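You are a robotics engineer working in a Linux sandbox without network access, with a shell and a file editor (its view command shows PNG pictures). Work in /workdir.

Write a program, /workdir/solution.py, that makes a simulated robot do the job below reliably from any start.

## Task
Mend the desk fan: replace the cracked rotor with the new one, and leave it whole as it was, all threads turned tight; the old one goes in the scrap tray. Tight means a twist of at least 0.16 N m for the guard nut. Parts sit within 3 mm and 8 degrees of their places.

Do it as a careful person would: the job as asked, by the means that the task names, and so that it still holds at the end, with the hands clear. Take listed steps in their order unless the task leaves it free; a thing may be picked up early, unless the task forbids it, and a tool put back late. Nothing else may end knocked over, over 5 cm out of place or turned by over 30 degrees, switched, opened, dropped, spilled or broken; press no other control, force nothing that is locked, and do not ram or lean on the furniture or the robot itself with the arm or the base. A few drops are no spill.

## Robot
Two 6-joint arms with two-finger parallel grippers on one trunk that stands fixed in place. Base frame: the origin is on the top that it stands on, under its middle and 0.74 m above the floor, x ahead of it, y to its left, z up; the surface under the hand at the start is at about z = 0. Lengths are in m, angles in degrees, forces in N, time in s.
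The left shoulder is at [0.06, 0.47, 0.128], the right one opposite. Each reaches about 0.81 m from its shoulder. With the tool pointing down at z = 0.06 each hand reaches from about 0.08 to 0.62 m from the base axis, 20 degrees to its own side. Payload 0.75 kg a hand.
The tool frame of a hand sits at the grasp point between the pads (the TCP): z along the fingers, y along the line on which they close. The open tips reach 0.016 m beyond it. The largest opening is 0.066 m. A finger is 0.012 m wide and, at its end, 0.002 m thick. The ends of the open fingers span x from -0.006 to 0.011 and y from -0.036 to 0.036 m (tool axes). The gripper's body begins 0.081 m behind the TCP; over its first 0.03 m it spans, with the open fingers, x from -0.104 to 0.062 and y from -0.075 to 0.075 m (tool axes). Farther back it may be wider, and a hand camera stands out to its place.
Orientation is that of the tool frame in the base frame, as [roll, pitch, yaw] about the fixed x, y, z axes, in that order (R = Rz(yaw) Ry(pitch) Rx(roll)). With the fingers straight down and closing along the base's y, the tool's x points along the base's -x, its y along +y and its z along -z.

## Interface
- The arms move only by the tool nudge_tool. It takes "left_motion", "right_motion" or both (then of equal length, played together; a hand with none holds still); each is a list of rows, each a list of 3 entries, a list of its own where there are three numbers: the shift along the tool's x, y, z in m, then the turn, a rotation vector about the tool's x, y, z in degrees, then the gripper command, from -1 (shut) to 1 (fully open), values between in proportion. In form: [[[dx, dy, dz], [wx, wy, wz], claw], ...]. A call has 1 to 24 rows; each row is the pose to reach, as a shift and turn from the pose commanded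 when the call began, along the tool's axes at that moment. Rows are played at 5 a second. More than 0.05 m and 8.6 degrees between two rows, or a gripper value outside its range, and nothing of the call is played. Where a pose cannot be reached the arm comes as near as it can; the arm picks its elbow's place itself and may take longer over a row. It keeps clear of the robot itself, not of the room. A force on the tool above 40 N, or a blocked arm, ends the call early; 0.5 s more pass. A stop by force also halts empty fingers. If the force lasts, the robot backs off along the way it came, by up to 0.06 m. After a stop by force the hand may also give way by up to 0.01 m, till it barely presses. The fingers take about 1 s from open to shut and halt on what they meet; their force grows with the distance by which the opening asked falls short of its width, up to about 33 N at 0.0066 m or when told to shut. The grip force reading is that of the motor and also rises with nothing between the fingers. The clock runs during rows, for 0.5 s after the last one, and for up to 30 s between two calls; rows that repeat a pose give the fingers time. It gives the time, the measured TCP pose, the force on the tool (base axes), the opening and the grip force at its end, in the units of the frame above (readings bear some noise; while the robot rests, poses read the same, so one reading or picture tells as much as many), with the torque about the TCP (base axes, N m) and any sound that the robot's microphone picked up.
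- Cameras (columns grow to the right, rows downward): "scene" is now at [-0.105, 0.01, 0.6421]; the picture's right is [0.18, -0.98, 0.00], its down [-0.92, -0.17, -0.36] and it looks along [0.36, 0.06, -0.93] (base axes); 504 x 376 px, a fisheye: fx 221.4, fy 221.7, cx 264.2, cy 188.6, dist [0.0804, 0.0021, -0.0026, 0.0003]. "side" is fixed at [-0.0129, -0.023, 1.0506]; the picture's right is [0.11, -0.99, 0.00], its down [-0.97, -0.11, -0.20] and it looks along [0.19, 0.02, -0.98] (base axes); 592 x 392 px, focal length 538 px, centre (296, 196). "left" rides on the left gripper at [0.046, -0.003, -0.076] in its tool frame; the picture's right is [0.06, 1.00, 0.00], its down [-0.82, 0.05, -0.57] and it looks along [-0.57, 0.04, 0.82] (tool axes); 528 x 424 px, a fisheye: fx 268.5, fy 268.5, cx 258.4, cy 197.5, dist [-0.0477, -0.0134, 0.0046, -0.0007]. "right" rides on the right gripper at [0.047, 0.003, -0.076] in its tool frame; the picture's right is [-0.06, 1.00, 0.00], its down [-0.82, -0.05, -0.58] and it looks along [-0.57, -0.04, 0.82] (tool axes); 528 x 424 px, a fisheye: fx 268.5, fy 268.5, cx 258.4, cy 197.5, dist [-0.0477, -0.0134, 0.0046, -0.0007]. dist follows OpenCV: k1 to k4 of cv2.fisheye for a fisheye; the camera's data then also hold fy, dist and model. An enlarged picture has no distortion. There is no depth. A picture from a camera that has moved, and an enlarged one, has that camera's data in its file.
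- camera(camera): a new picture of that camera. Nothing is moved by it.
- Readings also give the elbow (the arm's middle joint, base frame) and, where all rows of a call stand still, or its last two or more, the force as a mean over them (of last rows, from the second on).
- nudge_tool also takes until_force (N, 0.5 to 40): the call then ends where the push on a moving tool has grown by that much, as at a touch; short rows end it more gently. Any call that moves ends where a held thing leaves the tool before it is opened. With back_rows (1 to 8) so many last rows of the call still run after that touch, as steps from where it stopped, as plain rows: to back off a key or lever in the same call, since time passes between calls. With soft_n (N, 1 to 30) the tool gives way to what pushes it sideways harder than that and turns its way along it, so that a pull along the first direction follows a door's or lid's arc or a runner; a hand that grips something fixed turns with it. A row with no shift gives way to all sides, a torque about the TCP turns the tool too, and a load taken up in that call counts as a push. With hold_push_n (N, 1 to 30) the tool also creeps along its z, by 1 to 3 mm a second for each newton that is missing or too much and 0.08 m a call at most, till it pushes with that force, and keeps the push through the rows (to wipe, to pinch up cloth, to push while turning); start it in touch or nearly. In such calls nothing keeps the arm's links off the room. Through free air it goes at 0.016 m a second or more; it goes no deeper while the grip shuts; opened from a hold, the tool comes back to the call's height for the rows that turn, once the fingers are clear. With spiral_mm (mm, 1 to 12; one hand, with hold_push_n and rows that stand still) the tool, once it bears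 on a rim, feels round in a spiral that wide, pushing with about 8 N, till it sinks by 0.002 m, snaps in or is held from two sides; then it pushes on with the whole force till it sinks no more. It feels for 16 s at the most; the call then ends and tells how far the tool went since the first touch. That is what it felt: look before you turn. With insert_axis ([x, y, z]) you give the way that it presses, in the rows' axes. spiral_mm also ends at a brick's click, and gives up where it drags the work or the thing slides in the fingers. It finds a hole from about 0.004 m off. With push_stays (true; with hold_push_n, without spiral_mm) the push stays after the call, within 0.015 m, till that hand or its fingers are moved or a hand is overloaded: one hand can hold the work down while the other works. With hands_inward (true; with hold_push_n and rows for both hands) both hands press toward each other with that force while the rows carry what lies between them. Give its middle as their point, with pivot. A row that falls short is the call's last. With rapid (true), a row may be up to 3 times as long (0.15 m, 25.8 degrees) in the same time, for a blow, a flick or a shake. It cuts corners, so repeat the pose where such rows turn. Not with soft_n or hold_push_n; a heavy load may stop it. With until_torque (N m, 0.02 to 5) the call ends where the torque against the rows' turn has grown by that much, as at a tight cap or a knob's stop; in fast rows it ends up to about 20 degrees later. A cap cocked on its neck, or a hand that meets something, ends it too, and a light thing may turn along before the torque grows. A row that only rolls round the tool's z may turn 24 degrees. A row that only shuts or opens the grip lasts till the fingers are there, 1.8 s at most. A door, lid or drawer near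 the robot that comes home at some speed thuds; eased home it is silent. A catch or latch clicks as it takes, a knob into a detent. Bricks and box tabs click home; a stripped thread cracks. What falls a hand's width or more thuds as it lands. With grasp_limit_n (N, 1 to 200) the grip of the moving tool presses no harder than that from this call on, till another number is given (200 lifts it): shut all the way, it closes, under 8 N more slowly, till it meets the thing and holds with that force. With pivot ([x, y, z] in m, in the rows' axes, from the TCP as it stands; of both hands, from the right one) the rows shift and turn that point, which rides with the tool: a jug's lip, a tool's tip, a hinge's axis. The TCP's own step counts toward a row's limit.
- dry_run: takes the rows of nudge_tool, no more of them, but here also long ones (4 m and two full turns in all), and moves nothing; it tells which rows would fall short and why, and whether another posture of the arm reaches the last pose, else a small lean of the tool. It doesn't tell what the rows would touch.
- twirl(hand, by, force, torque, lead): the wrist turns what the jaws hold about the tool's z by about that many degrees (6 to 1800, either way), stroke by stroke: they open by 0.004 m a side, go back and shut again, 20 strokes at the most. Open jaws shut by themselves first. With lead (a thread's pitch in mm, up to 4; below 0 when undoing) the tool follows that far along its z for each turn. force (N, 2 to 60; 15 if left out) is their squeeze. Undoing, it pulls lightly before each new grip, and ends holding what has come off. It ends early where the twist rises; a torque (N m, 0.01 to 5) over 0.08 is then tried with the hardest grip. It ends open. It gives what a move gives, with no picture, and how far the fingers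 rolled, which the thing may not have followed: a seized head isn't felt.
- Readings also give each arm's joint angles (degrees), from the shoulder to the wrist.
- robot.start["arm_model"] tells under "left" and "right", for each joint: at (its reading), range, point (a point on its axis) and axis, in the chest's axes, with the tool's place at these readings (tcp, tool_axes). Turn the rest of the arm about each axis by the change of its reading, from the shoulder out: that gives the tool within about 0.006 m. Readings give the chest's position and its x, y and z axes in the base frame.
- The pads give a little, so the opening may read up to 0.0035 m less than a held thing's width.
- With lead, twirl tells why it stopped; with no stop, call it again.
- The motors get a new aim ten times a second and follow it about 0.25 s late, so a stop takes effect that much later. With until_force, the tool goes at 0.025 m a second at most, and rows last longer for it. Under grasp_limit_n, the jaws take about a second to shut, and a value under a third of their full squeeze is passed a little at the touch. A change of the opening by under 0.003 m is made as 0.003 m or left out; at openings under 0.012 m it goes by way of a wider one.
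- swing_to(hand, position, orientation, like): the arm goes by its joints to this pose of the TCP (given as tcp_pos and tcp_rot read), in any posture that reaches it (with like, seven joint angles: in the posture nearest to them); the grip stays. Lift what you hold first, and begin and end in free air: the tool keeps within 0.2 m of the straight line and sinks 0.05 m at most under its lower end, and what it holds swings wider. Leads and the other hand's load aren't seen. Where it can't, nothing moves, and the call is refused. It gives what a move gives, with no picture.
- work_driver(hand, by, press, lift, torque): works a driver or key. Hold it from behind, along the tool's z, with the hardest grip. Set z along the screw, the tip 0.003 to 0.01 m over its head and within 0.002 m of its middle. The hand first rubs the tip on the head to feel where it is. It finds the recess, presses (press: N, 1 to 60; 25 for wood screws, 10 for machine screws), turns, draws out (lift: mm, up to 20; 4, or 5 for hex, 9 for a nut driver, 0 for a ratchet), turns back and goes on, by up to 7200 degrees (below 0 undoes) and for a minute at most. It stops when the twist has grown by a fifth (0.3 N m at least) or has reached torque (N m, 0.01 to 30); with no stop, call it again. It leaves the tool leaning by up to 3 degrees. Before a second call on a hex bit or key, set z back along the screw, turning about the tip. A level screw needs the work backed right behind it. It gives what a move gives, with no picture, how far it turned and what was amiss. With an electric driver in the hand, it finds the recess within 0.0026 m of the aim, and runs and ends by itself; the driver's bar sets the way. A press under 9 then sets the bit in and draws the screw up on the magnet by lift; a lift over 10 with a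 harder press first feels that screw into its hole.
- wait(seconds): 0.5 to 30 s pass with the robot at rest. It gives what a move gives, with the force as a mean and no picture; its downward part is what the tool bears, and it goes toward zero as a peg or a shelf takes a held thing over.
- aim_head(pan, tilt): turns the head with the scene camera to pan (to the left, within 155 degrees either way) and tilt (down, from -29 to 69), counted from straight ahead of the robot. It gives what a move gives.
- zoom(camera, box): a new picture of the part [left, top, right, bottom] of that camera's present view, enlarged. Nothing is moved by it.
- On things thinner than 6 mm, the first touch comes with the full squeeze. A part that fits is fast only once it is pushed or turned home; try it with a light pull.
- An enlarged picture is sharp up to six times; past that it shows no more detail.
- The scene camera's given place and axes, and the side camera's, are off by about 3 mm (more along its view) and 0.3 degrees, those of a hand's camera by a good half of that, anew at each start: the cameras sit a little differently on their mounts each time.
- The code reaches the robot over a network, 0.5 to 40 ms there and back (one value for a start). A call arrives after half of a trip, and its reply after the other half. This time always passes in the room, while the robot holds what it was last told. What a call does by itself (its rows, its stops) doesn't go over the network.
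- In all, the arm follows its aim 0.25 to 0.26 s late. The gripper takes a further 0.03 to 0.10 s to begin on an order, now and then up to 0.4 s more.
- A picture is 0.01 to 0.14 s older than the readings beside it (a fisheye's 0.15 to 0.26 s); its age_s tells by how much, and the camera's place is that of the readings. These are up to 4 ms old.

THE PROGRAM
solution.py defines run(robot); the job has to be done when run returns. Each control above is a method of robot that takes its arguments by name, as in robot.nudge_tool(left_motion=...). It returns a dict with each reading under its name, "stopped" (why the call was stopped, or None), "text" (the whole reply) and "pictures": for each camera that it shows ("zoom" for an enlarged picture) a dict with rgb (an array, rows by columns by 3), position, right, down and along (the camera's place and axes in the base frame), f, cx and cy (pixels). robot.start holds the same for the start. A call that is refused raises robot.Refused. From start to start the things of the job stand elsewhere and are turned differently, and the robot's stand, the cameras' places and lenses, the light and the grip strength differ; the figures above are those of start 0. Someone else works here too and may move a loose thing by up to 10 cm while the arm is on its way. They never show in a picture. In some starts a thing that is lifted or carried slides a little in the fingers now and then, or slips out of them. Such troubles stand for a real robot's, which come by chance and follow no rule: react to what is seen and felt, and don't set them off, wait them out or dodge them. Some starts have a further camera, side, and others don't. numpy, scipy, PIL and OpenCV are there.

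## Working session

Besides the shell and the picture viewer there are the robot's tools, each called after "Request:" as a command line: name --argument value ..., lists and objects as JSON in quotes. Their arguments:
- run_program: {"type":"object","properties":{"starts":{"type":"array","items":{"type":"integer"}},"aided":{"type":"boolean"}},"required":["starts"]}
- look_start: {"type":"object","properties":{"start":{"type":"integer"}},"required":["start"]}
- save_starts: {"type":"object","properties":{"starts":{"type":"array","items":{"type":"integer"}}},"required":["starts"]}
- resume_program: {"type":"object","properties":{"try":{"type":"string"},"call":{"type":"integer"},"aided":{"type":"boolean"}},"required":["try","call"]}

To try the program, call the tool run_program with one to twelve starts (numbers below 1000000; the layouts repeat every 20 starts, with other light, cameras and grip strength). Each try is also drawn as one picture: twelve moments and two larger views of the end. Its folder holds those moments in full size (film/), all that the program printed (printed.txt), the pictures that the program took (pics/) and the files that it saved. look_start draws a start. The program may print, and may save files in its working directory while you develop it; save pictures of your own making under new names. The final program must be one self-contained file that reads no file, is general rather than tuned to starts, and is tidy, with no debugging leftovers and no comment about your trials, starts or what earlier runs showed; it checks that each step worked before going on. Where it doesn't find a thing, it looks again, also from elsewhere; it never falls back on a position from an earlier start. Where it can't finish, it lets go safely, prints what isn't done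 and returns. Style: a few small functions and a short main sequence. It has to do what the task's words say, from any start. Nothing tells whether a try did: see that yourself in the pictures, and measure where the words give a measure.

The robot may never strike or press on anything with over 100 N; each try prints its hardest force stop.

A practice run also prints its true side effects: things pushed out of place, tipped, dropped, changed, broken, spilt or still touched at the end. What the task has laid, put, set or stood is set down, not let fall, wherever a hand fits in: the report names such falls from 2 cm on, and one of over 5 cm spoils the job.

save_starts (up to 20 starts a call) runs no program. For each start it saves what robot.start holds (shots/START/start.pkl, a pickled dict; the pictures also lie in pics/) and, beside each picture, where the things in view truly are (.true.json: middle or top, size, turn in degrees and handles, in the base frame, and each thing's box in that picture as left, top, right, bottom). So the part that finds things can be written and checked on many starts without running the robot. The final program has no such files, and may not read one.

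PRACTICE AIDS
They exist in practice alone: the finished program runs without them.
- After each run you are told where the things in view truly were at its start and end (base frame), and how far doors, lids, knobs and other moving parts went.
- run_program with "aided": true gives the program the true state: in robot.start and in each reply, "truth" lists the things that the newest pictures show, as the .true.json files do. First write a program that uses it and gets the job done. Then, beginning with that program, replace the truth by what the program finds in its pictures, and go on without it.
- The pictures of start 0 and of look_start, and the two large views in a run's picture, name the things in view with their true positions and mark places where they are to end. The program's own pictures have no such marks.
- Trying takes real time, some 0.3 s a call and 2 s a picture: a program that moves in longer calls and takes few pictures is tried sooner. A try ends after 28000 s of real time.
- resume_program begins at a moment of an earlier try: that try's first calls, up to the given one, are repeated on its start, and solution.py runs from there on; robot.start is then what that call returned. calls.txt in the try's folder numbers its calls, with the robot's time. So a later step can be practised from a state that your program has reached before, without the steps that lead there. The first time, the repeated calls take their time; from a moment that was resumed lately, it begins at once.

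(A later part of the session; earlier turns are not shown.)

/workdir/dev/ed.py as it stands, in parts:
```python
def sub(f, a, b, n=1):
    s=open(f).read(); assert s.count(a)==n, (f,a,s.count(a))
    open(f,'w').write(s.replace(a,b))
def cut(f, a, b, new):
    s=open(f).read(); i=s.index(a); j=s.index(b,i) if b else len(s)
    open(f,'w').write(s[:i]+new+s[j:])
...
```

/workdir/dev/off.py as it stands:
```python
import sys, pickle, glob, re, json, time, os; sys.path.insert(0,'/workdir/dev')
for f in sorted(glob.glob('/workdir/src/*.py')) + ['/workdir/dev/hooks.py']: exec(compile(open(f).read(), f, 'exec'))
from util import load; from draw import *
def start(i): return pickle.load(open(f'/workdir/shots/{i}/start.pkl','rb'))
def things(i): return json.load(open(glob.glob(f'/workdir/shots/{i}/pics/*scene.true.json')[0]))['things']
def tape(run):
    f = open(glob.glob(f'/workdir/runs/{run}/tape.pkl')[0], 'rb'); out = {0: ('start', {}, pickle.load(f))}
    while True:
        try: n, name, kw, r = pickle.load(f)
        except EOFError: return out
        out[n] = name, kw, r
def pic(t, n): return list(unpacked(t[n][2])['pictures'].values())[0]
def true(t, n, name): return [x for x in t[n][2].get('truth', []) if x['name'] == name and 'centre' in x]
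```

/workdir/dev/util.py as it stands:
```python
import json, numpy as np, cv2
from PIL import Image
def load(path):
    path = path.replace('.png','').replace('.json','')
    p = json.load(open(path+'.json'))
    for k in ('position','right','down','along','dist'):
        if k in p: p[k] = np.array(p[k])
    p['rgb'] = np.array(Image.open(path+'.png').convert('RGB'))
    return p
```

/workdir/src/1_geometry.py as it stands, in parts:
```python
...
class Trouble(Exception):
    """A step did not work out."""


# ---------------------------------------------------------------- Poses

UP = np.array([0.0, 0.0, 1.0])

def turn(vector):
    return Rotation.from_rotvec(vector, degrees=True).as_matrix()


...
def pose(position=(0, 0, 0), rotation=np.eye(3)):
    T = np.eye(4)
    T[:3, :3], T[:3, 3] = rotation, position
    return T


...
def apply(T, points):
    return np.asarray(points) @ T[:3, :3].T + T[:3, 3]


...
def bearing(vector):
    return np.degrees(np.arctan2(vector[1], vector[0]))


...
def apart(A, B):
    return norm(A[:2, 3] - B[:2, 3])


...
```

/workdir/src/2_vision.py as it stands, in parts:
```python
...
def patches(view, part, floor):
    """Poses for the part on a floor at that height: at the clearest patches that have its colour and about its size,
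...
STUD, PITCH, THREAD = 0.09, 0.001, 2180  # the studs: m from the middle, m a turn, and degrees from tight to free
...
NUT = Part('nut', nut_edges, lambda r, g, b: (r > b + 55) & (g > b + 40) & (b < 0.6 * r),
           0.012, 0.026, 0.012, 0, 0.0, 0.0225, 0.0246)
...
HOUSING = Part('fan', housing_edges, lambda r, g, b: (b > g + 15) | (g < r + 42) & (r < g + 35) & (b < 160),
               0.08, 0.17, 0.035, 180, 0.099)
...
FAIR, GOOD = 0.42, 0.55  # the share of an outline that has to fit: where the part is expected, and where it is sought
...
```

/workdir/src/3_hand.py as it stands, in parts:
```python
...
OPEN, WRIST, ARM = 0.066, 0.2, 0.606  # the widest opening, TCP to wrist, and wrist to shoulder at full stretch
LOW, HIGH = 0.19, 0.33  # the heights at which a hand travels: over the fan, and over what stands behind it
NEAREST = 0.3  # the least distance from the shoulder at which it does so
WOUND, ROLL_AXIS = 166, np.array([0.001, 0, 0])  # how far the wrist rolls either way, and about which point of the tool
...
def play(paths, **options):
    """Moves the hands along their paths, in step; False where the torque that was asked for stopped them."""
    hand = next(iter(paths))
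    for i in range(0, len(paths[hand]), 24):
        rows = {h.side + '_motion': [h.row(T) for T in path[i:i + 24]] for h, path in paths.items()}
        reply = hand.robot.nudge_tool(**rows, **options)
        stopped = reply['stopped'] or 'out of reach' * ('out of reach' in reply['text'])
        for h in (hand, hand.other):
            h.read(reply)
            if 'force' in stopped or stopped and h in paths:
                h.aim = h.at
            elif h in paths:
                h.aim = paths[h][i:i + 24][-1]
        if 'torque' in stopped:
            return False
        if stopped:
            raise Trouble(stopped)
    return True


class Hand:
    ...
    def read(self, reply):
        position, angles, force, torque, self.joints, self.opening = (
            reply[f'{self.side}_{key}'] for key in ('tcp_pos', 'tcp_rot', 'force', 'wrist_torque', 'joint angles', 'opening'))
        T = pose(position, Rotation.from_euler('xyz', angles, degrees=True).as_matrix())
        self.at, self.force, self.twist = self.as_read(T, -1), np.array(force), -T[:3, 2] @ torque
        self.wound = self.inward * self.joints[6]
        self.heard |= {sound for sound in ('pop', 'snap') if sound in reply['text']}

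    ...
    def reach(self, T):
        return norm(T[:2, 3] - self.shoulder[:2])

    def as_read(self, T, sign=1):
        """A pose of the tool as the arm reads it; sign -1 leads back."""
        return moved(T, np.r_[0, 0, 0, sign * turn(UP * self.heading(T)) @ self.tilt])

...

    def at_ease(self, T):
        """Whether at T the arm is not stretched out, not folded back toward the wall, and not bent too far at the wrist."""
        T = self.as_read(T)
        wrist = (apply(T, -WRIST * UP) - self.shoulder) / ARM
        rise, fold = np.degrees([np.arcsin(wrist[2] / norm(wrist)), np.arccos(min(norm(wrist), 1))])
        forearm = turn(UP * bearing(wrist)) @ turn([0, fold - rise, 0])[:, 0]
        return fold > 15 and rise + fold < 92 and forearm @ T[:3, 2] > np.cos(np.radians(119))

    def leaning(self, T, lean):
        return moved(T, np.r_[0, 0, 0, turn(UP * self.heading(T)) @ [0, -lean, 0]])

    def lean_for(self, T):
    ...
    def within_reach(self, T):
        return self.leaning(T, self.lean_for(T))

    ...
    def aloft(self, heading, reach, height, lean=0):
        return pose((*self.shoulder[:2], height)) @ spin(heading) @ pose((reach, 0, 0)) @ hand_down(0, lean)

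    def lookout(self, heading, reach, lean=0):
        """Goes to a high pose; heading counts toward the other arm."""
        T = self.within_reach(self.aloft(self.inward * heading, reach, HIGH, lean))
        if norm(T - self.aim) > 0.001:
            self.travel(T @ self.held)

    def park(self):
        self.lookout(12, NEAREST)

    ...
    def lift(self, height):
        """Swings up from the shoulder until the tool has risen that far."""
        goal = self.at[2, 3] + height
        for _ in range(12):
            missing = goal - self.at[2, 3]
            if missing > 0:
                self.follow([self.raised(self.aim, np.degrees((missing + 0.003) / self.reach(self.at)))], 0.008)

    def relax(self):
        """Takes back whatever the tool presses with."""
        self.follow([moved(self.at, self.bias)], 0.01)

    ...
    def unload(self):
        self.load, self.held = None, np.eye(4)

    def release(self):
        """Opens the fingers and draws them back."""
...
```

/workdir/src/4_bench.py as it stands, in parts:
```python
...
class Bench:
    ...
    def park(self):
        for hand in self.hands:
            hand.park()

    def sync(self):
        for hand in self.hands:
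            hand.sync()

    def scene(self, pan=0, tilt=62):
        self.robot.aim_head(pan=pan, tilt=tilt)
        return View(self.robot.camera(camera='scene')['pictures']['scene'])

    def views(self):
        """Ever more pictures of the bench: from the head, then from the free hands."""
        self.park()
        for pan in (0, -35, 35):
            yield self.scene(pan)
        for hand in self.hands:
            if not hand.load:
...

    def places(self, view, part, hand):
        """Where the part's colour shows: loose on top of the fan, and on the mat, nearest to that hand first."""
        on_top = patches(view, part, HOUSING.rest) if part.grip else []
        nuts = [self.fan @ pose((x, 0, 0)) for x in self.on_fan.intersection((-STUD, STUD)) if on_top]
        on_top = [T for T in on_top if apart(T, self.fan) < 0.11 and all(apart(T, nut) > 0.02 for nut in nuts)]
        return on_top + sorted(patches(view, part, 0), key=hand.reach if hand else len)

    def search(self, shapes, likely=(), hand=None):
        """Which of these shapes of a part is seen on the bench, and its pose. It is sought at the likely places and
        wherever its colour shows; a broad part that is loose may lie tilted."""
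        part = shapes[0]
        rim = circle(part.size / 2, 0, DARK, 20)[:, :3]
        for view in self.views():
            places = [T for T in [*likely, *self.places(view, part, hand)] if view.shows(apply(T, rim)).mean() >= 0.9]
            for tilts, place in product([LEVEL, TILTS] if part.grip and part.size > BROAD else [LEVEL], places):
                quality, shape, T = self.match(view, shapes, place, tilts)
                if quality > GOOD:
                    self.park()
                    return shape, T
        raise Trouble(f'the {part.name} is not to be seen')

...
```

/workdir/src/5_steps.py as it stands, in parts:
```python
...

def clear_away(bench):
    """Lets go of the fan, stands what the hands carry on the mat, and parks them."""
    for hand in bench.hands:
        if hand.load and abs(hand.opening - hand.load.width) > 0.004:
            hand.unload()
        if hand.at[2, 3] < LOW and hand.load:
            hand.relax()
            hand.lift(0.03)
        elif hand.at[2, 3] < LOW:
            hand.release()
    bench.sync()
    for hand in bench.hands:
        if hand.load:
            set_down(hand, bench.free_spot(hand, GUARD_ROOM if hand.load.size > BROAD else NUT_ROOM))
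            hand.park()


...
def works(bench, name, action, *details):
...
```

```bash
cd /workdir && ls dev bak runs | head -150 && cat dev/mk.py dev/ed.py dev/sum.py dev/x_drop.py && cat dev/e_lim.py
```

```text
bak:
final053.py
src040
src041
src045
src048
src050
src051
src052
src053
src054_untested
src056

dev:
arm.py
b.sh
base.py
both.py
cmp.py
col.py
draw.py
e1.py
e2.py
e3.py
e_axis.py
e_bore.py
e_bore2.py
e_drift.py
e_err.py
e_flip.py
e_flip2.py
e_flow.py
e_hang.py
e_land.py
e_leaf.py
e_lean.py
e_lim.py
e_mount.py
e_oor.py
e_pairs.py
e_patch.py
e_rim.py
e_rim2.py
e_spot.py
e_stroke.py
e_studpic.py
e_tilt.py
ed.py
hooks.py
last.sh
lay.py
lg.sh
mk.py
mkset.py
models.py
mont.py
off.py
paths.py
pics.sh
replay.py
sum.py
t1.py
t2.py
t3.py
t4.py
t5.py
t6.py
tp.py
util.py
v1.py
vis.py
vis0.py
x_creep.py
x_drop.py
x_roll.py

runs:
002_start0
003_start1
004_start1
005_start1
006_start1
007_start3
008_start1
009_start1
010_start1
011_start1
012_start1
013_start1
014_start1
015_start1
016_start1
017_start1
018_start1
019_start1
020_start1
021_start1
022_start1
023_start1
024_start1
025_start1
026_start1
027_start1
028_start1
029_start1
030_start1
031_start1
032_start0
032_start1
032_start19
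032_start5
033_start0
033_start1
033_start19
033_start5
034_start5
035_start5
036_start5
037_start0
037_start1
037_start19
037_start5
038_start0
038_start1
038_start19
038_start5
039_start0
039_start1
039_start19
039_start2
040_start0
040_start1
040_start19
040_start2
041_start10
041_start11
041_start3
041_start4
041_start6
041_start7
041_start8
041_start9
042_start4
043_start12
043_start13
043_start14
043_start15
043_start16
043_start3
043_start7
"""mk.py [final | RUN STEP] [stop=N]: builds solution.py"""
import sys, glob, re, pickle
args = [a for a in sys.argv[1:] if '=' not in a]; opts = [a for a in sys.argv[1:] if '=' in a]
text = '\n\n'.join(open(f).read() for f in sorted(glob.glob('/workdir/src/*.py')))
if args == ['final']:
    text = ''.join(l for l in text.splitlines(True) if not l.rstrip().endswith('#DEV'))
else:
    text += '\n\n' + open('/workdir/dev/hooks.py').read()
    if args:
        run = glob.glob(f'/workdir/runs/{args[0]}')[0].split('/')[-1]
        text += f'RESUME = {run!r}, {args[1]}\n'
        print('resume', run, 'call', pickle.load(open(f'/workdir/runs/{run}/state{args[1]}.pkl', 'rb'))[0])
    for o in opts: text += (open('/workdir/dev/' + o[2:]).read() if o.startswith('X=') else o) + '\n'
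compile(text, 'solution.py', 'exec')
open('/workdir/solution.py', 'w').write(text)
def sub(f, a, b, n=1):
    s=open(f).read(); assert s.count(a)==n, (f,a,s.count(a))
    open(f,'w').write(s.replace(a,b))
def cut(f, a, b, new):
    s=open(f).read(); i=s.index(a); j=s.index(b,i) if b else len(s)
    open(f,'w').write(s[:i]+new+s[j:])
G,V,H,B,S=(f'/workdir/src/{n}.py' for n in ('1_geometry','2_vision','3_hand','4_bench','5_steps'))
"""sum.py RUNPREFIX: key numbers of each try"""
import sys, glob, re
for d in sorted(glob.glob(f'/workdir/runs/{sys.argv[1]}*'), key=lambda d: (d.split('_')[0], int(d.split('start')[1]))):
    L = open(d + '/log.txt').read().split('\n'); out = []; low = []; tw = []
    for i, l in enumerate(L):
        if 'heard: pop' in l: out.append('pop@' + L[i + 1].split()[3])
        if 'heard: snap' in l: out.append('snap@' + L[i + 1].split()[3])
        elif 'heard' in l and 'pop' not in l: out.append('HEARD ' + l.split()[0] + l.split('heard')[1][:40])
        if 'tighten' in l: tw.append(l.split('twist ')[1].split()[0].replace('0.', '.'))
        if '  undone' in l: out.append('undone %.0f [%s]' % (float(l.split()[-1]), ' '.join(tw))); tw = []
        if 'TROUBLE' in l or 'XX' in l or '  lie ' in l: out.append('\n    ' + l.strip()[:150] + '\n   ')
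        if 'passed its limit' in l: out.append('FORCE@' + l.split()[0])
        m = re.search(r'fit (.*) (\w) q ([\d.]+) n (\d+)', l)
        if m and float(m[3]) < .65: low.append(f'{l.split()[0]}:{m[1][-5:]}{m[2]}{m[3][1:]}')
    print(d.split('/')[-1], ' '.join(out)); 
    if len(sys.argv) > 2: print('    low', ' '.join(low))
import random
DROPS, SHIFT, DROP_PARTS = 1, 0.6, None
X = {}
_set_down, _travel, _free_spot, _restore = set_down, Hand.travel, Bench.free_spot, restore
def restore(bench):
    random.seed(str(TAPE.start['left_tcp_pos']) + str(TAPE.start['left_force']))
    X.update(bench=bench, carries=0, last=None, shifted=0)
    X['drop'] = set(random.sample(range(8) if DROP_PARTS is None else DROP_PARTS, DROPS))
    return _restore(bench)
def set_down(hand, spot, holder=None):
    name, bench = hand.load.name, X['bench']
    if not holder and random.random() < SHIFT and X.get('mat') is not None and X['shifted'] < 3:
        X['shifted'] += 1
        for _ in range(200):
            a, r = random.uniform(0, 6.28), random.uniform(0.05, 0.1)
            new = pose((r * np.cos(a), r * np.sin(a), 0)) @ spot
            i = np.unravel_index(np.argmin(distances(new[:, 3])), TABLE.shape[:2])
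            if X['mat'][i] > (0.115 if hand.load.size > BROAD else 0.035) and 0.22 < hand.reach(new) < 0.56 and apart(new, bench.fan) > 0.19 and norm(new[:2, 3]) > 0.15:
                log('XX shifted', name, f1(spot[:3, 3] * 1000), f1(new[:3, 3] * 1000))
                return _set_down(hand, new)
    _set_down(hand, spot, holder)
def free_spot(self, hand, radius, helper=None):
    mat = cv2.morphologyEx(plan_view(self.scene(), is_mat, 0), cv2.MORPH_CLOSE, np.ones((3, 3)))
    X['mat'] = cv2.distanceTransform(np.ascontiguousarray(mat), cv2.DIST_L2, 5) * CELL
    return _free_spot(self, hand, radius, helper)
Bench.free_spot = free_spot
def travel(self, T):
    if self.load:
        X['carries'] += 1
        if X['carries'] - 1 in X['drop']:
            def follow(poses, step=0.035):
                del self.follow
                path = [T for A, B in zip([self.aim] + poses, poses) for T in between(A, B, 0.02)]
                play({self: path[:random.choice([random.randint(1, 4), len(path), random.randint(1, len(path))])]})
                log('XX drop', self.load.name, f1(self.at[:3, 3] * 1000))
                self.spread(self.opening + 0.008); self.spread(0)
                TAPE.wait(seconds=1); self.park(); X['bench'].scene()
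                log('XX lies', [(t['name'][-5:], t['centre'], t['tilt']) for t in TAPE.truth if 'centre' in t and self.load.name in t['name'] and 'goal' not in t['name']])
                raise Trouble('dropped for practice')
            self.follow = follow
    _travel(self, T)
Hand.travel = travel
FLIP = 0.0
_fit_nut = fit_nut
def fit_nut(bench, x):
    hand = bench.hand_at(x)
    if x not in X:
        X[x] = True
        for _ in range(random.choice([1, 2]) * (random.random() < FLIP)):
            drop, X['drop'], X['shifted'] = X['drop'], set(), 9
            lie, T = bench.search(NUT_LIES, hand=hand)
            _, grasp, tip = ways_to_take(bench, hand, lie, T)[-1]
            spot = bench.free_spot(hand, LEANING_ROOM)
            take(hand, lie, T, grasp)
            hand.carry(placed(lie, tip), hand.at @ hand.held @ inv(tip))
            set_down(hand, spot); hand.park(); bench.scene()
            log('XX flipped', [(t['centre'], t['tilt']) for t in TAPE.truth if 'centre' in t and 'nut' in t['name'] and t['centre'][2] < .05])
    _fit_nut(bench, x)
STEPS = tuple((n, globals()[f.__name__], *d) for n, f, *d in STEPS)
exec(open('/workdir/dev/off.py').read())
PTS = np.array([(-0.115, 0, -0.1), (-0.115, 0, -0.14), (0.062, 0, -0.09), (0, 0.076, -0.09), (0, -0.076, -0.09), (0, 0, -0.2)])
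for run in sorted(glob.glob('/workdir/runs/053*') + glob.glob('/workdir/runs/055*') + glob.glob('/workdir/runs/056*')) + ['/workdir/runs/057_start83']:
    f = open(run + '/tape.pkl', 'rb'); pickle.load(f); near = (9, 0); bend = (9, 0); body = []
    while True:
        try: n, name, kw, r = pickle.load(f)
        except EOFError: break
        if r['pictures'] or 'left_tcp_pos' not in r: continue
        for s in ('left', 'right'):
            if s + '_motion' not in kw: continue
            T = pose(r[s + '_tcp_pos'], Rotation.from_euler('xyz', r[s + '_tcp_rot'], degrees=True).as_matrix()); j = r[s + '_joint angles']
            d = norm(apply(T, PTS)[:, :2], axis=1)
            if "robot's body" in r['text']: body.append((n, round(d.min(), 3), int(d.argmin()), apply(T, PTS)[d.argmin()].round(3).tolist()))
            else: near = min(near, (round(d.min(), 3), n, int(d.argmin())))
            bend = min(bend, (round(np.sin(np.radians(j[5])) * np.cos(np.radians(j[4])), 2), n))
    print(run[-11:], *near, '|', *bend, body[:2] or '')
```

```bash
cd /workdir && cat dev/off.py dev/hooks.py && cat > dev/e_lim2.py <<'EOF'
exec(open('/workdir/dev/off.py').read())
PTS = np.array([(-0.115, 0, -0.14), (0, 0, -0.2)])
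SH = {'left': np.array([.06, .47, .128]), 'right': np.array([.06, -.47, .128])}
for run in sorted(glob.glob('/workdir/runs/04[5-9]*') + glob.glob('/workdir/runs/05[0-5]*')):
    try: f = open(run + '/tape.pkl', 'rb'); pickle.load(f)
    except Exception: continue
    near = np.array([9., 9.]); bend = (9, 0)
    while True:
        try: n, name, kw, r = pickle.load(f)
        except EOFError: break
        if not isinstance(r, dict) or r['pictures'] or 'left_tcp_pos' not in r: continue
        for s in ('left', 'right'):
            if s + '_motion' not in kw: continue
            T = pose(r[s + '_tcp_pos'], Rotation.from_euler('xyz', r[s + '_tcp_rot'], degrees=True).as_matrix()); j = r[s + '_joint angles']
            near = np.minimum(near, norm(apply(T, PTS)[:, :2], axis=1))
            wrist = (apply(T, -WRIST * UP) - SH[s]) / ARM
            rise, fold = np.degrees([np.arcsin(wrist[2] / norm(wrist)), np.arccos(min(norm(wrist), 1))])
            F = turn(UP * bearing(wrist)) @ turn([0, fold - rise, 0])
            bend = min(bend, (round(-F[:, 2] @ T[:3, 2], 2), round(np.sin(np.radians(j[5])) * np.cos(np.radians(j[4])), 2), n))
    print(run[-11:], near.round(3), *bend)
EOF
timeout 500 python3 dev/e_lim2.py
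```

```text
import sys, pickle, glob, re, json, time, os; sys.path.insert(0,'/workdir/dev')
for f in sorted(glob.glob('/workdir/src/*.py')) + ['/workdir/dev/hooks.py']: exec(compile(open(f).read(), f, 'exec'))
from util import load; from draw import *
def start(i): return pickle.load(open(f'/workdir/shots/{i}/start.pkl','rb'))
def things(i): return json.load(open(glob.glob(f'/workdir/shots/{i}/pics/*scene.true.json')[0]))['things']
def tape(run):
    f = open(glob.glob(f'/workdir/runs/{run}/tape.pkl')[0], 'rb'); out = {0: ('start', {}, pickle.load(f))}
    while True:
        try: n, name, kw, r = pickle.load(f)
        except EOFError: return out
        out[n] = name, kw, r
def pic(t, n): return list(unpacked(t[n][2])['pictures'].values())[0]
def true(t, n, name): return [x for x in t[n][2].get('truth', []) if x['name'] == name and 'centre' in x]
DEBUG = {}
K6 = np.array([1000, 1000, 1000, 1, 1, 1])
np.set_printoptions(precision=4, suppress=True, linewidth=200)
FITS = []
QUIET = False
TAPE = None
RESUME = None
STOP_AT = 99
def f1(x): return '[' + ' '.join('%.1f' % v for v in x) + ']'
def log(*a):
    if not QUIET: print('%4d %4.0f' % (TAPE.n, TAPE.time) if TAPE else '', *a, **({'file': TAPE.log, 'flush': True} if TAPE and TAPE.live else {}))
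def overlay(view, dbg, text):
    im = np.clip(view.rgb, 0, 255).astype(np.uint8)
    im = cv2.resize(im, None, fx=2, fy=2, interpolation=cv2.INTER_CUBIC)
    if 'uv' in dbg:
        for uv, n, s, m, st in zip(dbg['uv'], dbg['n'], dbg['shift'], dbg['miss'], dbg['strength']):
            q = (uv + n * (s - m) + .5) * 2 - .5
            cv2.circle(im, (int(round(q[0])), int(round(q[1]))), 2, (0, 255, 0) if abs(m) < 1 and st > .25 else (255, 0, 0), -1)
    cv2.putText(im, text, (5, 30), 0, 1, (255, 0, 255), 2)
    return im
def log_fit(view, part, guess, fits, spread):
    import os
    T, q = max(fits, key=lambda f: f[1].sum() - ((f[0] - guess)[2, 3] / spread[2])**2); q = q.mean(); DEBUG.clear()
    refine(view, T, part.edges, spread, T, (2,))
    n = TAPE.n if TAPE else 0
    if TAPE and TAPE.live:
        os.makedirs('fits', exist_ok=True)
        cv2.imwrite('fits/%04d_%s.jpg' % (n, part.name.replace(' ', '')), overlay(view, DEBUG, '%d %s %.2f' % (n, part.name, q))[..., ::-1])
    else:
        FITS.append((n, part, view, dict(DEBUG), guess, T, q))
    true = ''
    names = {'fan': 'desk fan', 'guard': 'fan guard', 'nut': 'guard nut'}
    c = [t for t in (TAPE.truth if TAPE else []) if t['name'] == names.get(part.name, part.name) and 'centre' in t]
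    if c:
        t = min(c, key=lambda t: norm(np.array(t['centre']) - T[:3, 3]))
        true = 'TRUE %s y%s t%s' % (f1(np.array(t['centre']) * 1000), t.get('yaw'), t.get('tilt'))
    log('  fit', part.name, view.hand.side[0] if view.hand else 'S', 'q %.2f' % q, 'n', len(DEBUG.get('uv', [])), 'd', f1(offset(T, guess) * K6), 'sd', f1(DEBUG.get('sd', np.zeros(6)) * K6), 'at', f1(T[:3, 3] * 1000), 'y%.0f t%.1f' % (bearing(T[:, 0]), tilt_of(T)), true)
PLAIN = ('left_', 'right_', 'chest', 'head', 'time_s', 'left joints', 'right joints', 'stops so far')
def packed(reply):
    r = dict(reply)
    r['pictures'] = {k: dict(p, rgb=cv2.imencode('.png', np.ascontiguousarray(p['rgb']))[1]) for k, p in (reply.get('pictures') or {}).items()}
    return r
def unpacked(r):
    return dict(r, pictures={k: dict(p, rgb=cv2.imdecode(p['rgb'], 1)) for k, p in r['pictures'].items()})
class Tape:
    live = True
    def __init__(self, robot):
        import pickle
        self.robot, self.Refused, self.n, self.time, self.truth = robot, robot.Refused, 0, 0, []
        self.file, self.log = open('tape.pkl', 'wb'), open('log.txt', 'w')
        self.start = robot.start; self.aided = 'truth' in robot.start
        if RESUME:
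            self.start = unpacked(pickle.load(open(f'/workdir/runs/{RESUME[0]}/tape.pkl', 'rb')))
        pickle.dump(packed(self.start), self.file)
    def __getattr__(self, name):
        import pickle
        def call(**kw):
            reply = getattr(self.robot, name)(**kw)
            self.n += 1; self.time = reply.get('time_s') or self.time
            if reply.get('pictures'): self.truth = reply.get('truth') or []
            pickle.dump((self.n, name, kw, packed(reply)), self.file); self.file.flush()
            extra = [l for l in reply['text'].split('\n') if l and not l.startswith(PLAIN)]
            if extra and name not in ('camera', 'zoom'): log('  !!', name, extra)
            return reply
        return call
WATCH = False
def watch(hand, always=False):
    if (WATCH or always) and TAPE.aided:
        TAPE.camera(camera=hand.side)
        log('    true', [(t['name'][-5:], t['centre'], t['yaw'], t['tilt']) for t in TAPE.truth if 'centre' in t and 'goal' not in t['name'] and (t['name'] == 'desk fan' or norm(np.array(t['centre']) - hand.at[:3, 3]) < .08)])
KEEP = ('robot', 'other', 'hands', 'left', 'right', 'load')
def snapshot(bench, done, name):
    import pickle
    if done >= STOP_AT: raise SystemExit
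    log('==== step', done, name)
    if TAPE.live: pickle.dump((TAPE.n, [{k: v for k, v in vars(o).items() if k not in KEEP} for o in (bench, *bench.hands)]), open(f'state{done}.pkl', 'wb'))
def restore(bench):
    import pickle
    if not RESUME: return 0
    TAPE.n, states = pickle.load(open(f'/workdir/runs/{RESUME[0]}/state{RESUME[1]}.pkl', 'rb'))
    for o, s in zip((bench, *bench.hands), states): vars(o).update(s)
    return RESUME[1]
_run = run
def run(robot):
    global TAPE
    TAPE = Tape(robot)
    try:
        _run(TAPE)
    except SystemExit:
        pass
    except Exception:
        import traceback; log(traceback.format_exc()); print('CRASH', TAPE.n, traceback.format_exc().strip().split('\n')[-1][:200])
        for c in ('scene', 'left', 'right'): TAPE.camera(camera=c)
def camera_pose(picture):
    axes = np.array([picture['right'], picture['down'], picture['along']]).T
    return pose(picture['position'], Rotation.from_matrix(axes).as_matrix())
045_start10 [0.1   0.175] 0.46 0.44 334
045_start11 [0.068 0.129] 0.69 0.69 242
045_start12 [0.067 0.13 ] 0.56 0.55 289
045_start13 [0.067 0.172] 0.23 0.21 286
045_start14 [0.072 0.177] 0.06 0.04 290
/045_start3 [0.055 0.132] 0.45 0.44 259
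/045_start4 [0.158 0.165] 0.47 0.45 298
/045_start9 [0.146 0.179] 0.7 0.69 252
046_start10 [0.265 0.338] 0.93 0.93 222
047_start10 [0.265 0.34 ] 0.92 0.92 197
048_start10 [0.098 0.179] 0.67 0.67 374
048_start15 [0.069 0.115] 0.34 0.32 318
048_start16 [0.069 0.179] 0.51 0.49 415
048_start17 [0.172 0.181] 0.31 0.29 297
048_start18 [0.132 0.202] 0.26 0.24 269
/048_start5 [0.062 0.171] 0.48 0.46 302
049_start10 [0.264 0.34 ] 0.93 0.93 147
049_start16 [0.244 0.323] 0.91 0.91 11
/049_start5 [0.272 0.376] 0.94 0.95 1
050_start10 [0.097 0.17 ] 0.73 0.72 218
050_start14 [0.069 0.174] 0.3 0.28 339
050_start15 [0.071 0.119] 0.36 0.33 336
050_start16 [0.071 0.154] 0.51 0.5 378
050_start17 [0.14  0.182] 0.29 0.27 317
/050_start5 [0.067 0.171] 0.5 0.48 346
/051_start0 [0.054 0.153] 0.23 0.21 343
/051_start1 [0.097 0.188] 0.69 0.69 269
051_start10 [0.081 0.177] 0.55 0.54 394
051_start17 [0.085 0.176] 0.31 0.29 323
/051_start2 [0.1   0.164] 0.3 0.29 347
/051_start6 [0.101 0.178] 0.53 0.51 349
/052_start1 [0.133 0.189] 0.69 0.69 270
052_start19 [0.061 0.109] 0.47 0.45 310
/052_start3 [0.056 0.143] 0.49 0.48 318
/052_start4 [0.162 0.17 ] 0.56 0.55 323
/052_start7 [0.131 0.175] 0.43 0.42 330
/052_start8 [0.067 0.174] 0.34 0.33 273
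053_start21 [0.1  0.19] 0.68 0.68 270
053_start24 [0.155 0.17 ] 0.53 0.52 334
053_start25 [0.083 0.176] 0.5 0.49 355
053_start29 [0.141 0.183] 0.7 0.69 282
053_start31 [0.07  0.137] 0.69 0.69 278
053_start32 [0.068 0.158] 0.56 0.54 317
053_start33 [0.066 0.173] 0.12 0.1 318
053_start34 [0.164 0.185] 0.37 0.35 358
053_start35 [0.069 0.12 ] 0.42 0.41 312
053_start36 [0.168 0.18 ] 0.51 0.49 364
053_start38 [0.138 0.205] 0.32 0.31 298
053_start41 [0.164 0.196] 0.69 0.69 281
055_start44 [0.168 0.182] 0.42 0.4 317
055_start47 [0.132 0.175] 0.48 0.47 322
055_start50 [0.092 0.183] 0.42 0.4 324
055_start57 [0.095 0.177] 0.61 0.61 300
```

```bash
cd /workdir && cp -r src bak/src057 && cat > /tmp/ed1.py <<'EOF'
exec(open('/workdir/dev/ed.py').read())
cut(H, "    def at_ease(self, T):", "    def leaning(", '''    def at_ease(self, T):
        """Whether at T the arm is neither stretched out nor folded back toward the wall, the wrist neither straight
        nor bent too far, and the gripper's back clear of the head's pole."""
        T = self.as_read(T)
        wrist = (apply(T, -WRIST * UP) - self.shoulder) / ARM
        rise, fold = np.degrees([np.arcsin(wrist[2] / norm(wrist)), np.arccos(min(norm(wrist), 1))])
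        along, _, over = T[:3, 2] @ turn(UP * bearing(wrist)) @ turn([0, fold - rise, 0])
        clear = np.all(norm(apply(T, [BRACKET, -WRIST * UP])[:, :2], axis=1) > (0.045, 0.09))
        return fold > 15 and rise + fold < 92 and along > np.cos(np.radians(119)) and over < -0.15 and clear

''')
sub(H, "LOW, HIGH = 0.19", "BRACKET = (-0.115, 0, -0.14)  # the point of the gripper that stands out farthest\nLOW, HIGH = 0.19")
cut(H, "    def sync(self):", "    # Poses", '''    def sync(self):
        """Parks, and commands that pose outright, since all rows count from the commanded one. An arm that has got
        into an awkward posture rises and swings back to its first one."""
        try:
            self.park()
        except OutOfReach:
            self.lift(LOW - self.at[2, 3])
            self.aim = self.aloft(self.inward * PARKED, NEAREST, HIGH)
        T = self.as_read(self.aim)
        angles = Rotation.from_matrix(T[:3, :3]).as_euler('xyz', degrees=True).tolist()
        posture = self.robot.start[self.side + '_joint angles']
        self.read(self.robot.swing_to(hand=self.side, position=T[:3, 3].tolist(), orientation=angles, like=posture))

''')
sub(H, "self.lookout(12, NEAREST)", "self.lookout(PARKED, NEAREST)")
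sub(H, "NEAREST = 0.3  # the least distance from the shoulder at which it does so", "NEAREST, PARKED = 0.3, 12  # the least distance from the shoulder at which it does so, and the heading at which it waits")
sub(H, '''        stopped = reply['stopped'] or 'out of reach' * ('out of reach' in reply['text'])
        for h in (hand, hand.other):
            h.read(reply)
            if 'force' in stopped or stopped and h in paths:
''', '''        stopped, short = reply['stopped'] or '', 'out of reach' in reply['text']
        for h in (hand, hand.other):
            h.read(reply)
            if 'force' in stopped or (stopped or short) and h in paths:
''')
sub(H, '''            raise Trouble(stopped)
''', '''            raise Trouble(stopped)
        if short:
            raise OutOfReach('a pose is out of reach')
''')
sub(G, '''    """A step did not work out."""
''', '''    """A step did not work out."""


class OutOfReach(Trouble):
    """An arm fell short of a pose."""
''')
cut(B, "    def places(self", "    def search(", '''    def places(self, view, part, hand):
        """Where the part's colour shows: on top of the fan, and on the mat, nearest to that hand first."""
        on_top = [T for T in patches(view, part, HOUSING.rest) if apart(T, self.fan) < 0.11] if part.grip else []
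        return on_top + sorted(patches(view, part, 0), key=lambda T: hand.reach(T) if hand else 0)

    def screwed_on(self, T):
        """Whether the nut at T is one of those on the studs."""
        return any(apart(T, self.fan @ pose((x, 0, 0))) < 0.02 for x in self.on_fan.intersection((-STUD, STUD)))

''')
sub(B, "if quality > GOOD:", "if quality > GOOD and not (part is NUT and self.screwed_on(T)):")
sub(B, "0.0079", "0.0075")
cut(S, "def clear_away(bench):", "    bench.sync()\n    for hand in bench.hands:\n        if hand.load:\n            set_down", '''def back_off(bench, hand):
    """Frees a hand that is down at the work. Its load comes along if it is loose."""
    if hand.load and abs(hand.opening - hand.load.width) > 0.004:
        hand.unload()
    if hand.at[2, 3] < LOW and hand.load:
        hand.relax()
        try:
            hand.lift(0.03)
        except Trouble:
            hand.release()
    elif hand.at[2, 3] < LOW:
        hand.release()


def clear_away(bench):
    """Lets go of the fan, stands what the hands carry on the mat, and parks them."""
    for hand in bench.hands:
        works(bench, 'backing off', back_off, hand)
''')
EOF
python3 /tmp/ed1.py && grep -n "out of reach" runs/057_start*/log.txt | cut -c1-330 | sort -u -t: -k3 | head -8; python3 dev/mk.py X=x_drop.py FLIP=0.6 "DROP_PARTS=range(6)" SHIFT=0.3; ls -d runs/057*
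```

```text
runs/057_start89/log.txt:258: 483  697   !! nudge_tool ["right hand out of reach, approached as far as the arm can: row 7 (row 7: the arm can't take that pose from this posture; short by 0.004 m and 1.0 degrees)"]
runs/057_start89/log.txt:259: 483  697 TROUBLE doing up the right nut out of reach
runs/057_start89/log.txt:263: 496  719   !! nudge_tool ["right hand out of reach, approached as far as the arm can: row 2 (row 2: the arm can't take that pose from this posture; short by 0.015 m and 3.0 degrees)"]
runs/057_start89/log.txt:264: 496  719 TROUBLE clearing away out of reach
runs/057_start89/log.txt:268: 509  740   !! nudge_tool ["right hand out of reach, approached as far as the arm can: row 2 (row 2: the arm can't take that pose from this posture; short by 0.01 m and 2.0 degrees)"]
runs/057_start89/log.txt:269: 509  740 TROUBLE clearing away out of reach
runs/057_start89/log.txt:270: 514  746   !! nudge_tool ["right hand out of reach, approached as far as the arm can: row 1 (row 1: the arm can't take that pose from this posture; short by 0.029 m and 7.0 degrees)"]
runs/057_start89/log.txt:271: 514  746 TROUBLE clearing away out of reach
runs/057_start83
runs/057_start84
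runs/057_start88
runs/057_start89
runs/057_start91
runs/057_start92
runs/057_start93
runs/057_start94
```

```bash
cd /workdir && cat > /tmp/ed2.py <<'EOF'
exec(open('/workdir/dev/ed.py').read())
cut(H, "            self.aim = self.aloft(self.inward * PARKED", "    # Poses", '''        aim = self.within_reach(self.aloft(self.inward * PARKED, NEAREST, HIGH))
        T, posture = self.as_read(aim), self.robot.start[self.side + '_joint angles']
        angles = Rotation.from_matrix(T[:3, :3]).as_euler('xyz', degrees=True)
        self.read(self.robot.swing_to(hand=self.side, position=T[:3, 3].tolist(), orientation=angles.tolist(), like=posture))
        self.aim = aim

''')
EOF
python3 /tmp/ed2.py && python3 dev/mk.py X=x_drop.py FLIP=0.6 "DROP_PARTS=range(6)" SHIFT=0.3 && python3 -c "
import pickle; s=pickle.load(open('/workdir/shots/0/start.pkl','rb')); print(type(s['left_joint angles']), s['left_joint angles'], s['right_joint angles'])"
```

```text
<class 'list'> [53.6, 29.9, 0.0, 40.0, 0.1, 111.0, 53.5] [50.5, 11.7, 0.0, 62.9, 0.2, 106.0, 50.4]
```

Request:
run_program --starts '[84,88,89,91]' --aided true

```text
start 84: the program ran to its end; ended at 1382 s after 953 calls; force stops 0; side effects: none; picture: runs/058_start84/film.png
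truly, at the start (base frame, m): desk fan middle [0.343, -0.041, 0.053], turned -76.0 degrees; fan guard middle [0.343, -0.041, 0.104], turned -76.0 degrees; new rotor middle [0.203, -0.321, 0.014], turned -124.0 degrees; guard nut middle [0.322, 0.046, 0.106], turned -76.0 degrees; guard nut middle [0.364, -0.129, 0.106], turned -76.0 degrees; cracked rotor middle [0.342, -0.043, 0.078], turned -76.0 degrees; scrap tray top [0.194, 0.219, 0.004], turned -109.0 degrees; leaflet middle [0.587, -0.12, 0.133], turned -93.0 degrees; scrap tray middle [0.194, 0.219, 0.015], turned -109.0 degrees
truly, at the end (base frame, m): desk fan middle [0.355, -0.029, 0.053], turned -74.0 degrees; fan guard middle [0.354, -0.029, 0.104], turned -74.0 degrees; new rotor middle [0.353, -0.029, 0.078], turned -129.0 degrees; guard nut middle [0.33, 0.058, 0.107], turned 9.0 degrees; guard nut middle [0.38, -0.115, 0.106], turned -66.0 degrees; cracked rotor middle [0.194, 0.22, 0.018], turned -105.0 degrees; scrap tray top [0.194, 0.218, 0.004], turned -109.0 degrees; scrap tray middle [0.194, 0.218, 0.015], turned -109.0 degrees; leaflet middle [0.587, -0.12, 0.133], turned -93.0 degrees
Trouble in fitting the new rotor: dropped for practice
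Trouble in doing up the right nut: the right hand is blocked
Trouble in doing up the right nut: the nut is not where it was
The fan is mended.

start 88: the program ran to its end; ended at 1252 s after 832 calls; force stops 0; side effects: none; picture: runs/058_start88/film.png
truly, at the start (base frame, m): desk fan middle [0.206, 0.027, 0.053], turned -97.0 degrees; fan guard middle [0.206, 0.027, 0.104], turned -97.0 degrees; new rotor middle [0.168, -0.251, 0.014], turned -37.0 degrees; guard nut middle [0.216, 0.117, 0.106], turned -97.0 degrees; guard nut middle [0.196, -0.062, 0.106], turned -97.0 degrees; cracked rotor middle [0.204, 0.026, 0.078], turned -97.0 degrees; scrap tray top [0.265, 0.325, 0.004], turned -94.0 degrees; leaflet middle [0.524, -0.015, 0.133], turned -96.0 degrees; scrap tray middle [0.265, 0.325, 0.015], turned -94.0 degrees
truly, at the end (base frame, m): desk fan middle [0.207, 0.03, 0.053], turned -94.0 degrees; fan guard middle [0.207, 0.031, 0.104], turned -95.0 degrees; new rotor middle [0.208, 0.028, 0.078], turned -26.0 degrees; guard nut middle [0.214, 0.12, 0.107], turned -130.0 degrees; guard nut middle [0.2, -0.06, 0.107], turned 58.0 degrees; cracked rotor middle [0.266, 0.326, 0.018], turned -120.0 degrees; scrap tray top [0.265, 0.325, 0.004], turned -94.0 degrees; scrap tray middle [0.265, 0.325, 0.015], turned -94.0 degrees
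Trouble in taking the left nut off: dropped for practice
Trouble in doing up the left nut: a pose is out of reach
The fan is mended.

start 89: the program ran to its end; ended at 1393 s after 927 calls; force stops 0; side effects: none; picture: runs/058_start89/film.png
truly, at the start (base frame, m): desk fan middle [0.308, -0.007, 0.053], turned -62.0 degrees; fan guard middle [0.308, -0.007, 0.104], turned -62.0 degrees; new rotor middle [0.284, -0.256, 0.014], turned -79.0 degrees; guard nut middle [0.265, 0.072, 0.106], turned -62.0 degrees; guard nut middle [0.35, -0.087, 0.106], turned -62.0 degrees; cracked rotor middle [0.307, -0.01, 0.078], turned -62.0 degrees; scrap tray top [0.227, 0.279, 0.004], turned -98.0 degrees; scrap tray middle [0.227, 0.279, 0.015], turned -98.0 degrees; leaflet middle [0.586, 0.089, 0.133], turned -96.0 degrees
truly, at the end (base frame, m): desk fan middle [0.31, -0.004, 0.053], turned -58.0 degrees; fan guard middle [0.31, -0.004, 0.104], turned -59.0 degrees; new rotor middle [0.31, -0.007, 0.078], turned -59.0 degrees; guard nut middle [0.263, 0.072, 0.107], turned -137.0 degrees; guard nut middle [0.357, -0.081, 0.107], turned 150.0 degrees; cracked rotor middle [0.224, 0.285, 0.018], turned -134.0 degrees; scrap tray top [0.227, 0.278, 0.004], turned -98.0 degrees; scrap tray middle [0.227, 0.278, 0.015], turned -98.0 degrees
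Trouble in taking the right nut off: dropped for practice
The fan is mended.

start 91: the program ran to its end; ended at 1193 s after 783 calls; force stops 0; side effects: none; picture: runs/058_start91/film.png
truly, at the start (base frame, m): desk fan middle [0.236, -0.013, 0.053], turned -46.0 degrees; fan guard middle [0.236, -0.013, 0.104], turned -46.0 degrees; new rotor middle [0.419, -0.299, 0.014], turned -150.0 degrees; guard nut middle [0.173, 0.052, 0.106], turned -46.0 degrees; guard nut middle [0.298, -0.078, 0.106], turned -46.0 degrees; cracked rotor middle [0.236, -0.015, 0.078], turned -46.0 degrees; scrap tray top [0.163, 0.232, 0.004], turned -88.0 degrees; leaflet middle [0.535, 0.104, 0.133], turned -97.0 degrees; scrap tray middle [0.163, 0.232, 0.015], turned -88.0 degrees
truly, at the end (base frame, m): desk fan middle [0.233, -0.011, 0.053], turned -45.0 degrees; fan guard middle [0.233, -0.01, 0.104], turned -44.0 degrees; new rotor middle [0.232, -0.012, 0.078], turned -102.0 degrees; guard nut middle [0.169, 0.052, 0.107], turned 94.0 degrees; guard nut middle [0.298, -0.074, 0.107], turned 38.0 degrees; cracked rotor middle [0.163, 0.236, 0.018], turned -153.0 degrees; scrap tray top [0.163, 0.232, 0.004], turned -88.0 degrees; scrap tray middle [0.163, 0.232, 0.015], turned -88.0 degrees; leaflet middle [0.535, 0.104, 0.133], turned -97.0 degrees
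Trouble in fitting the guard: dropped for practice
The fan is mended.
```

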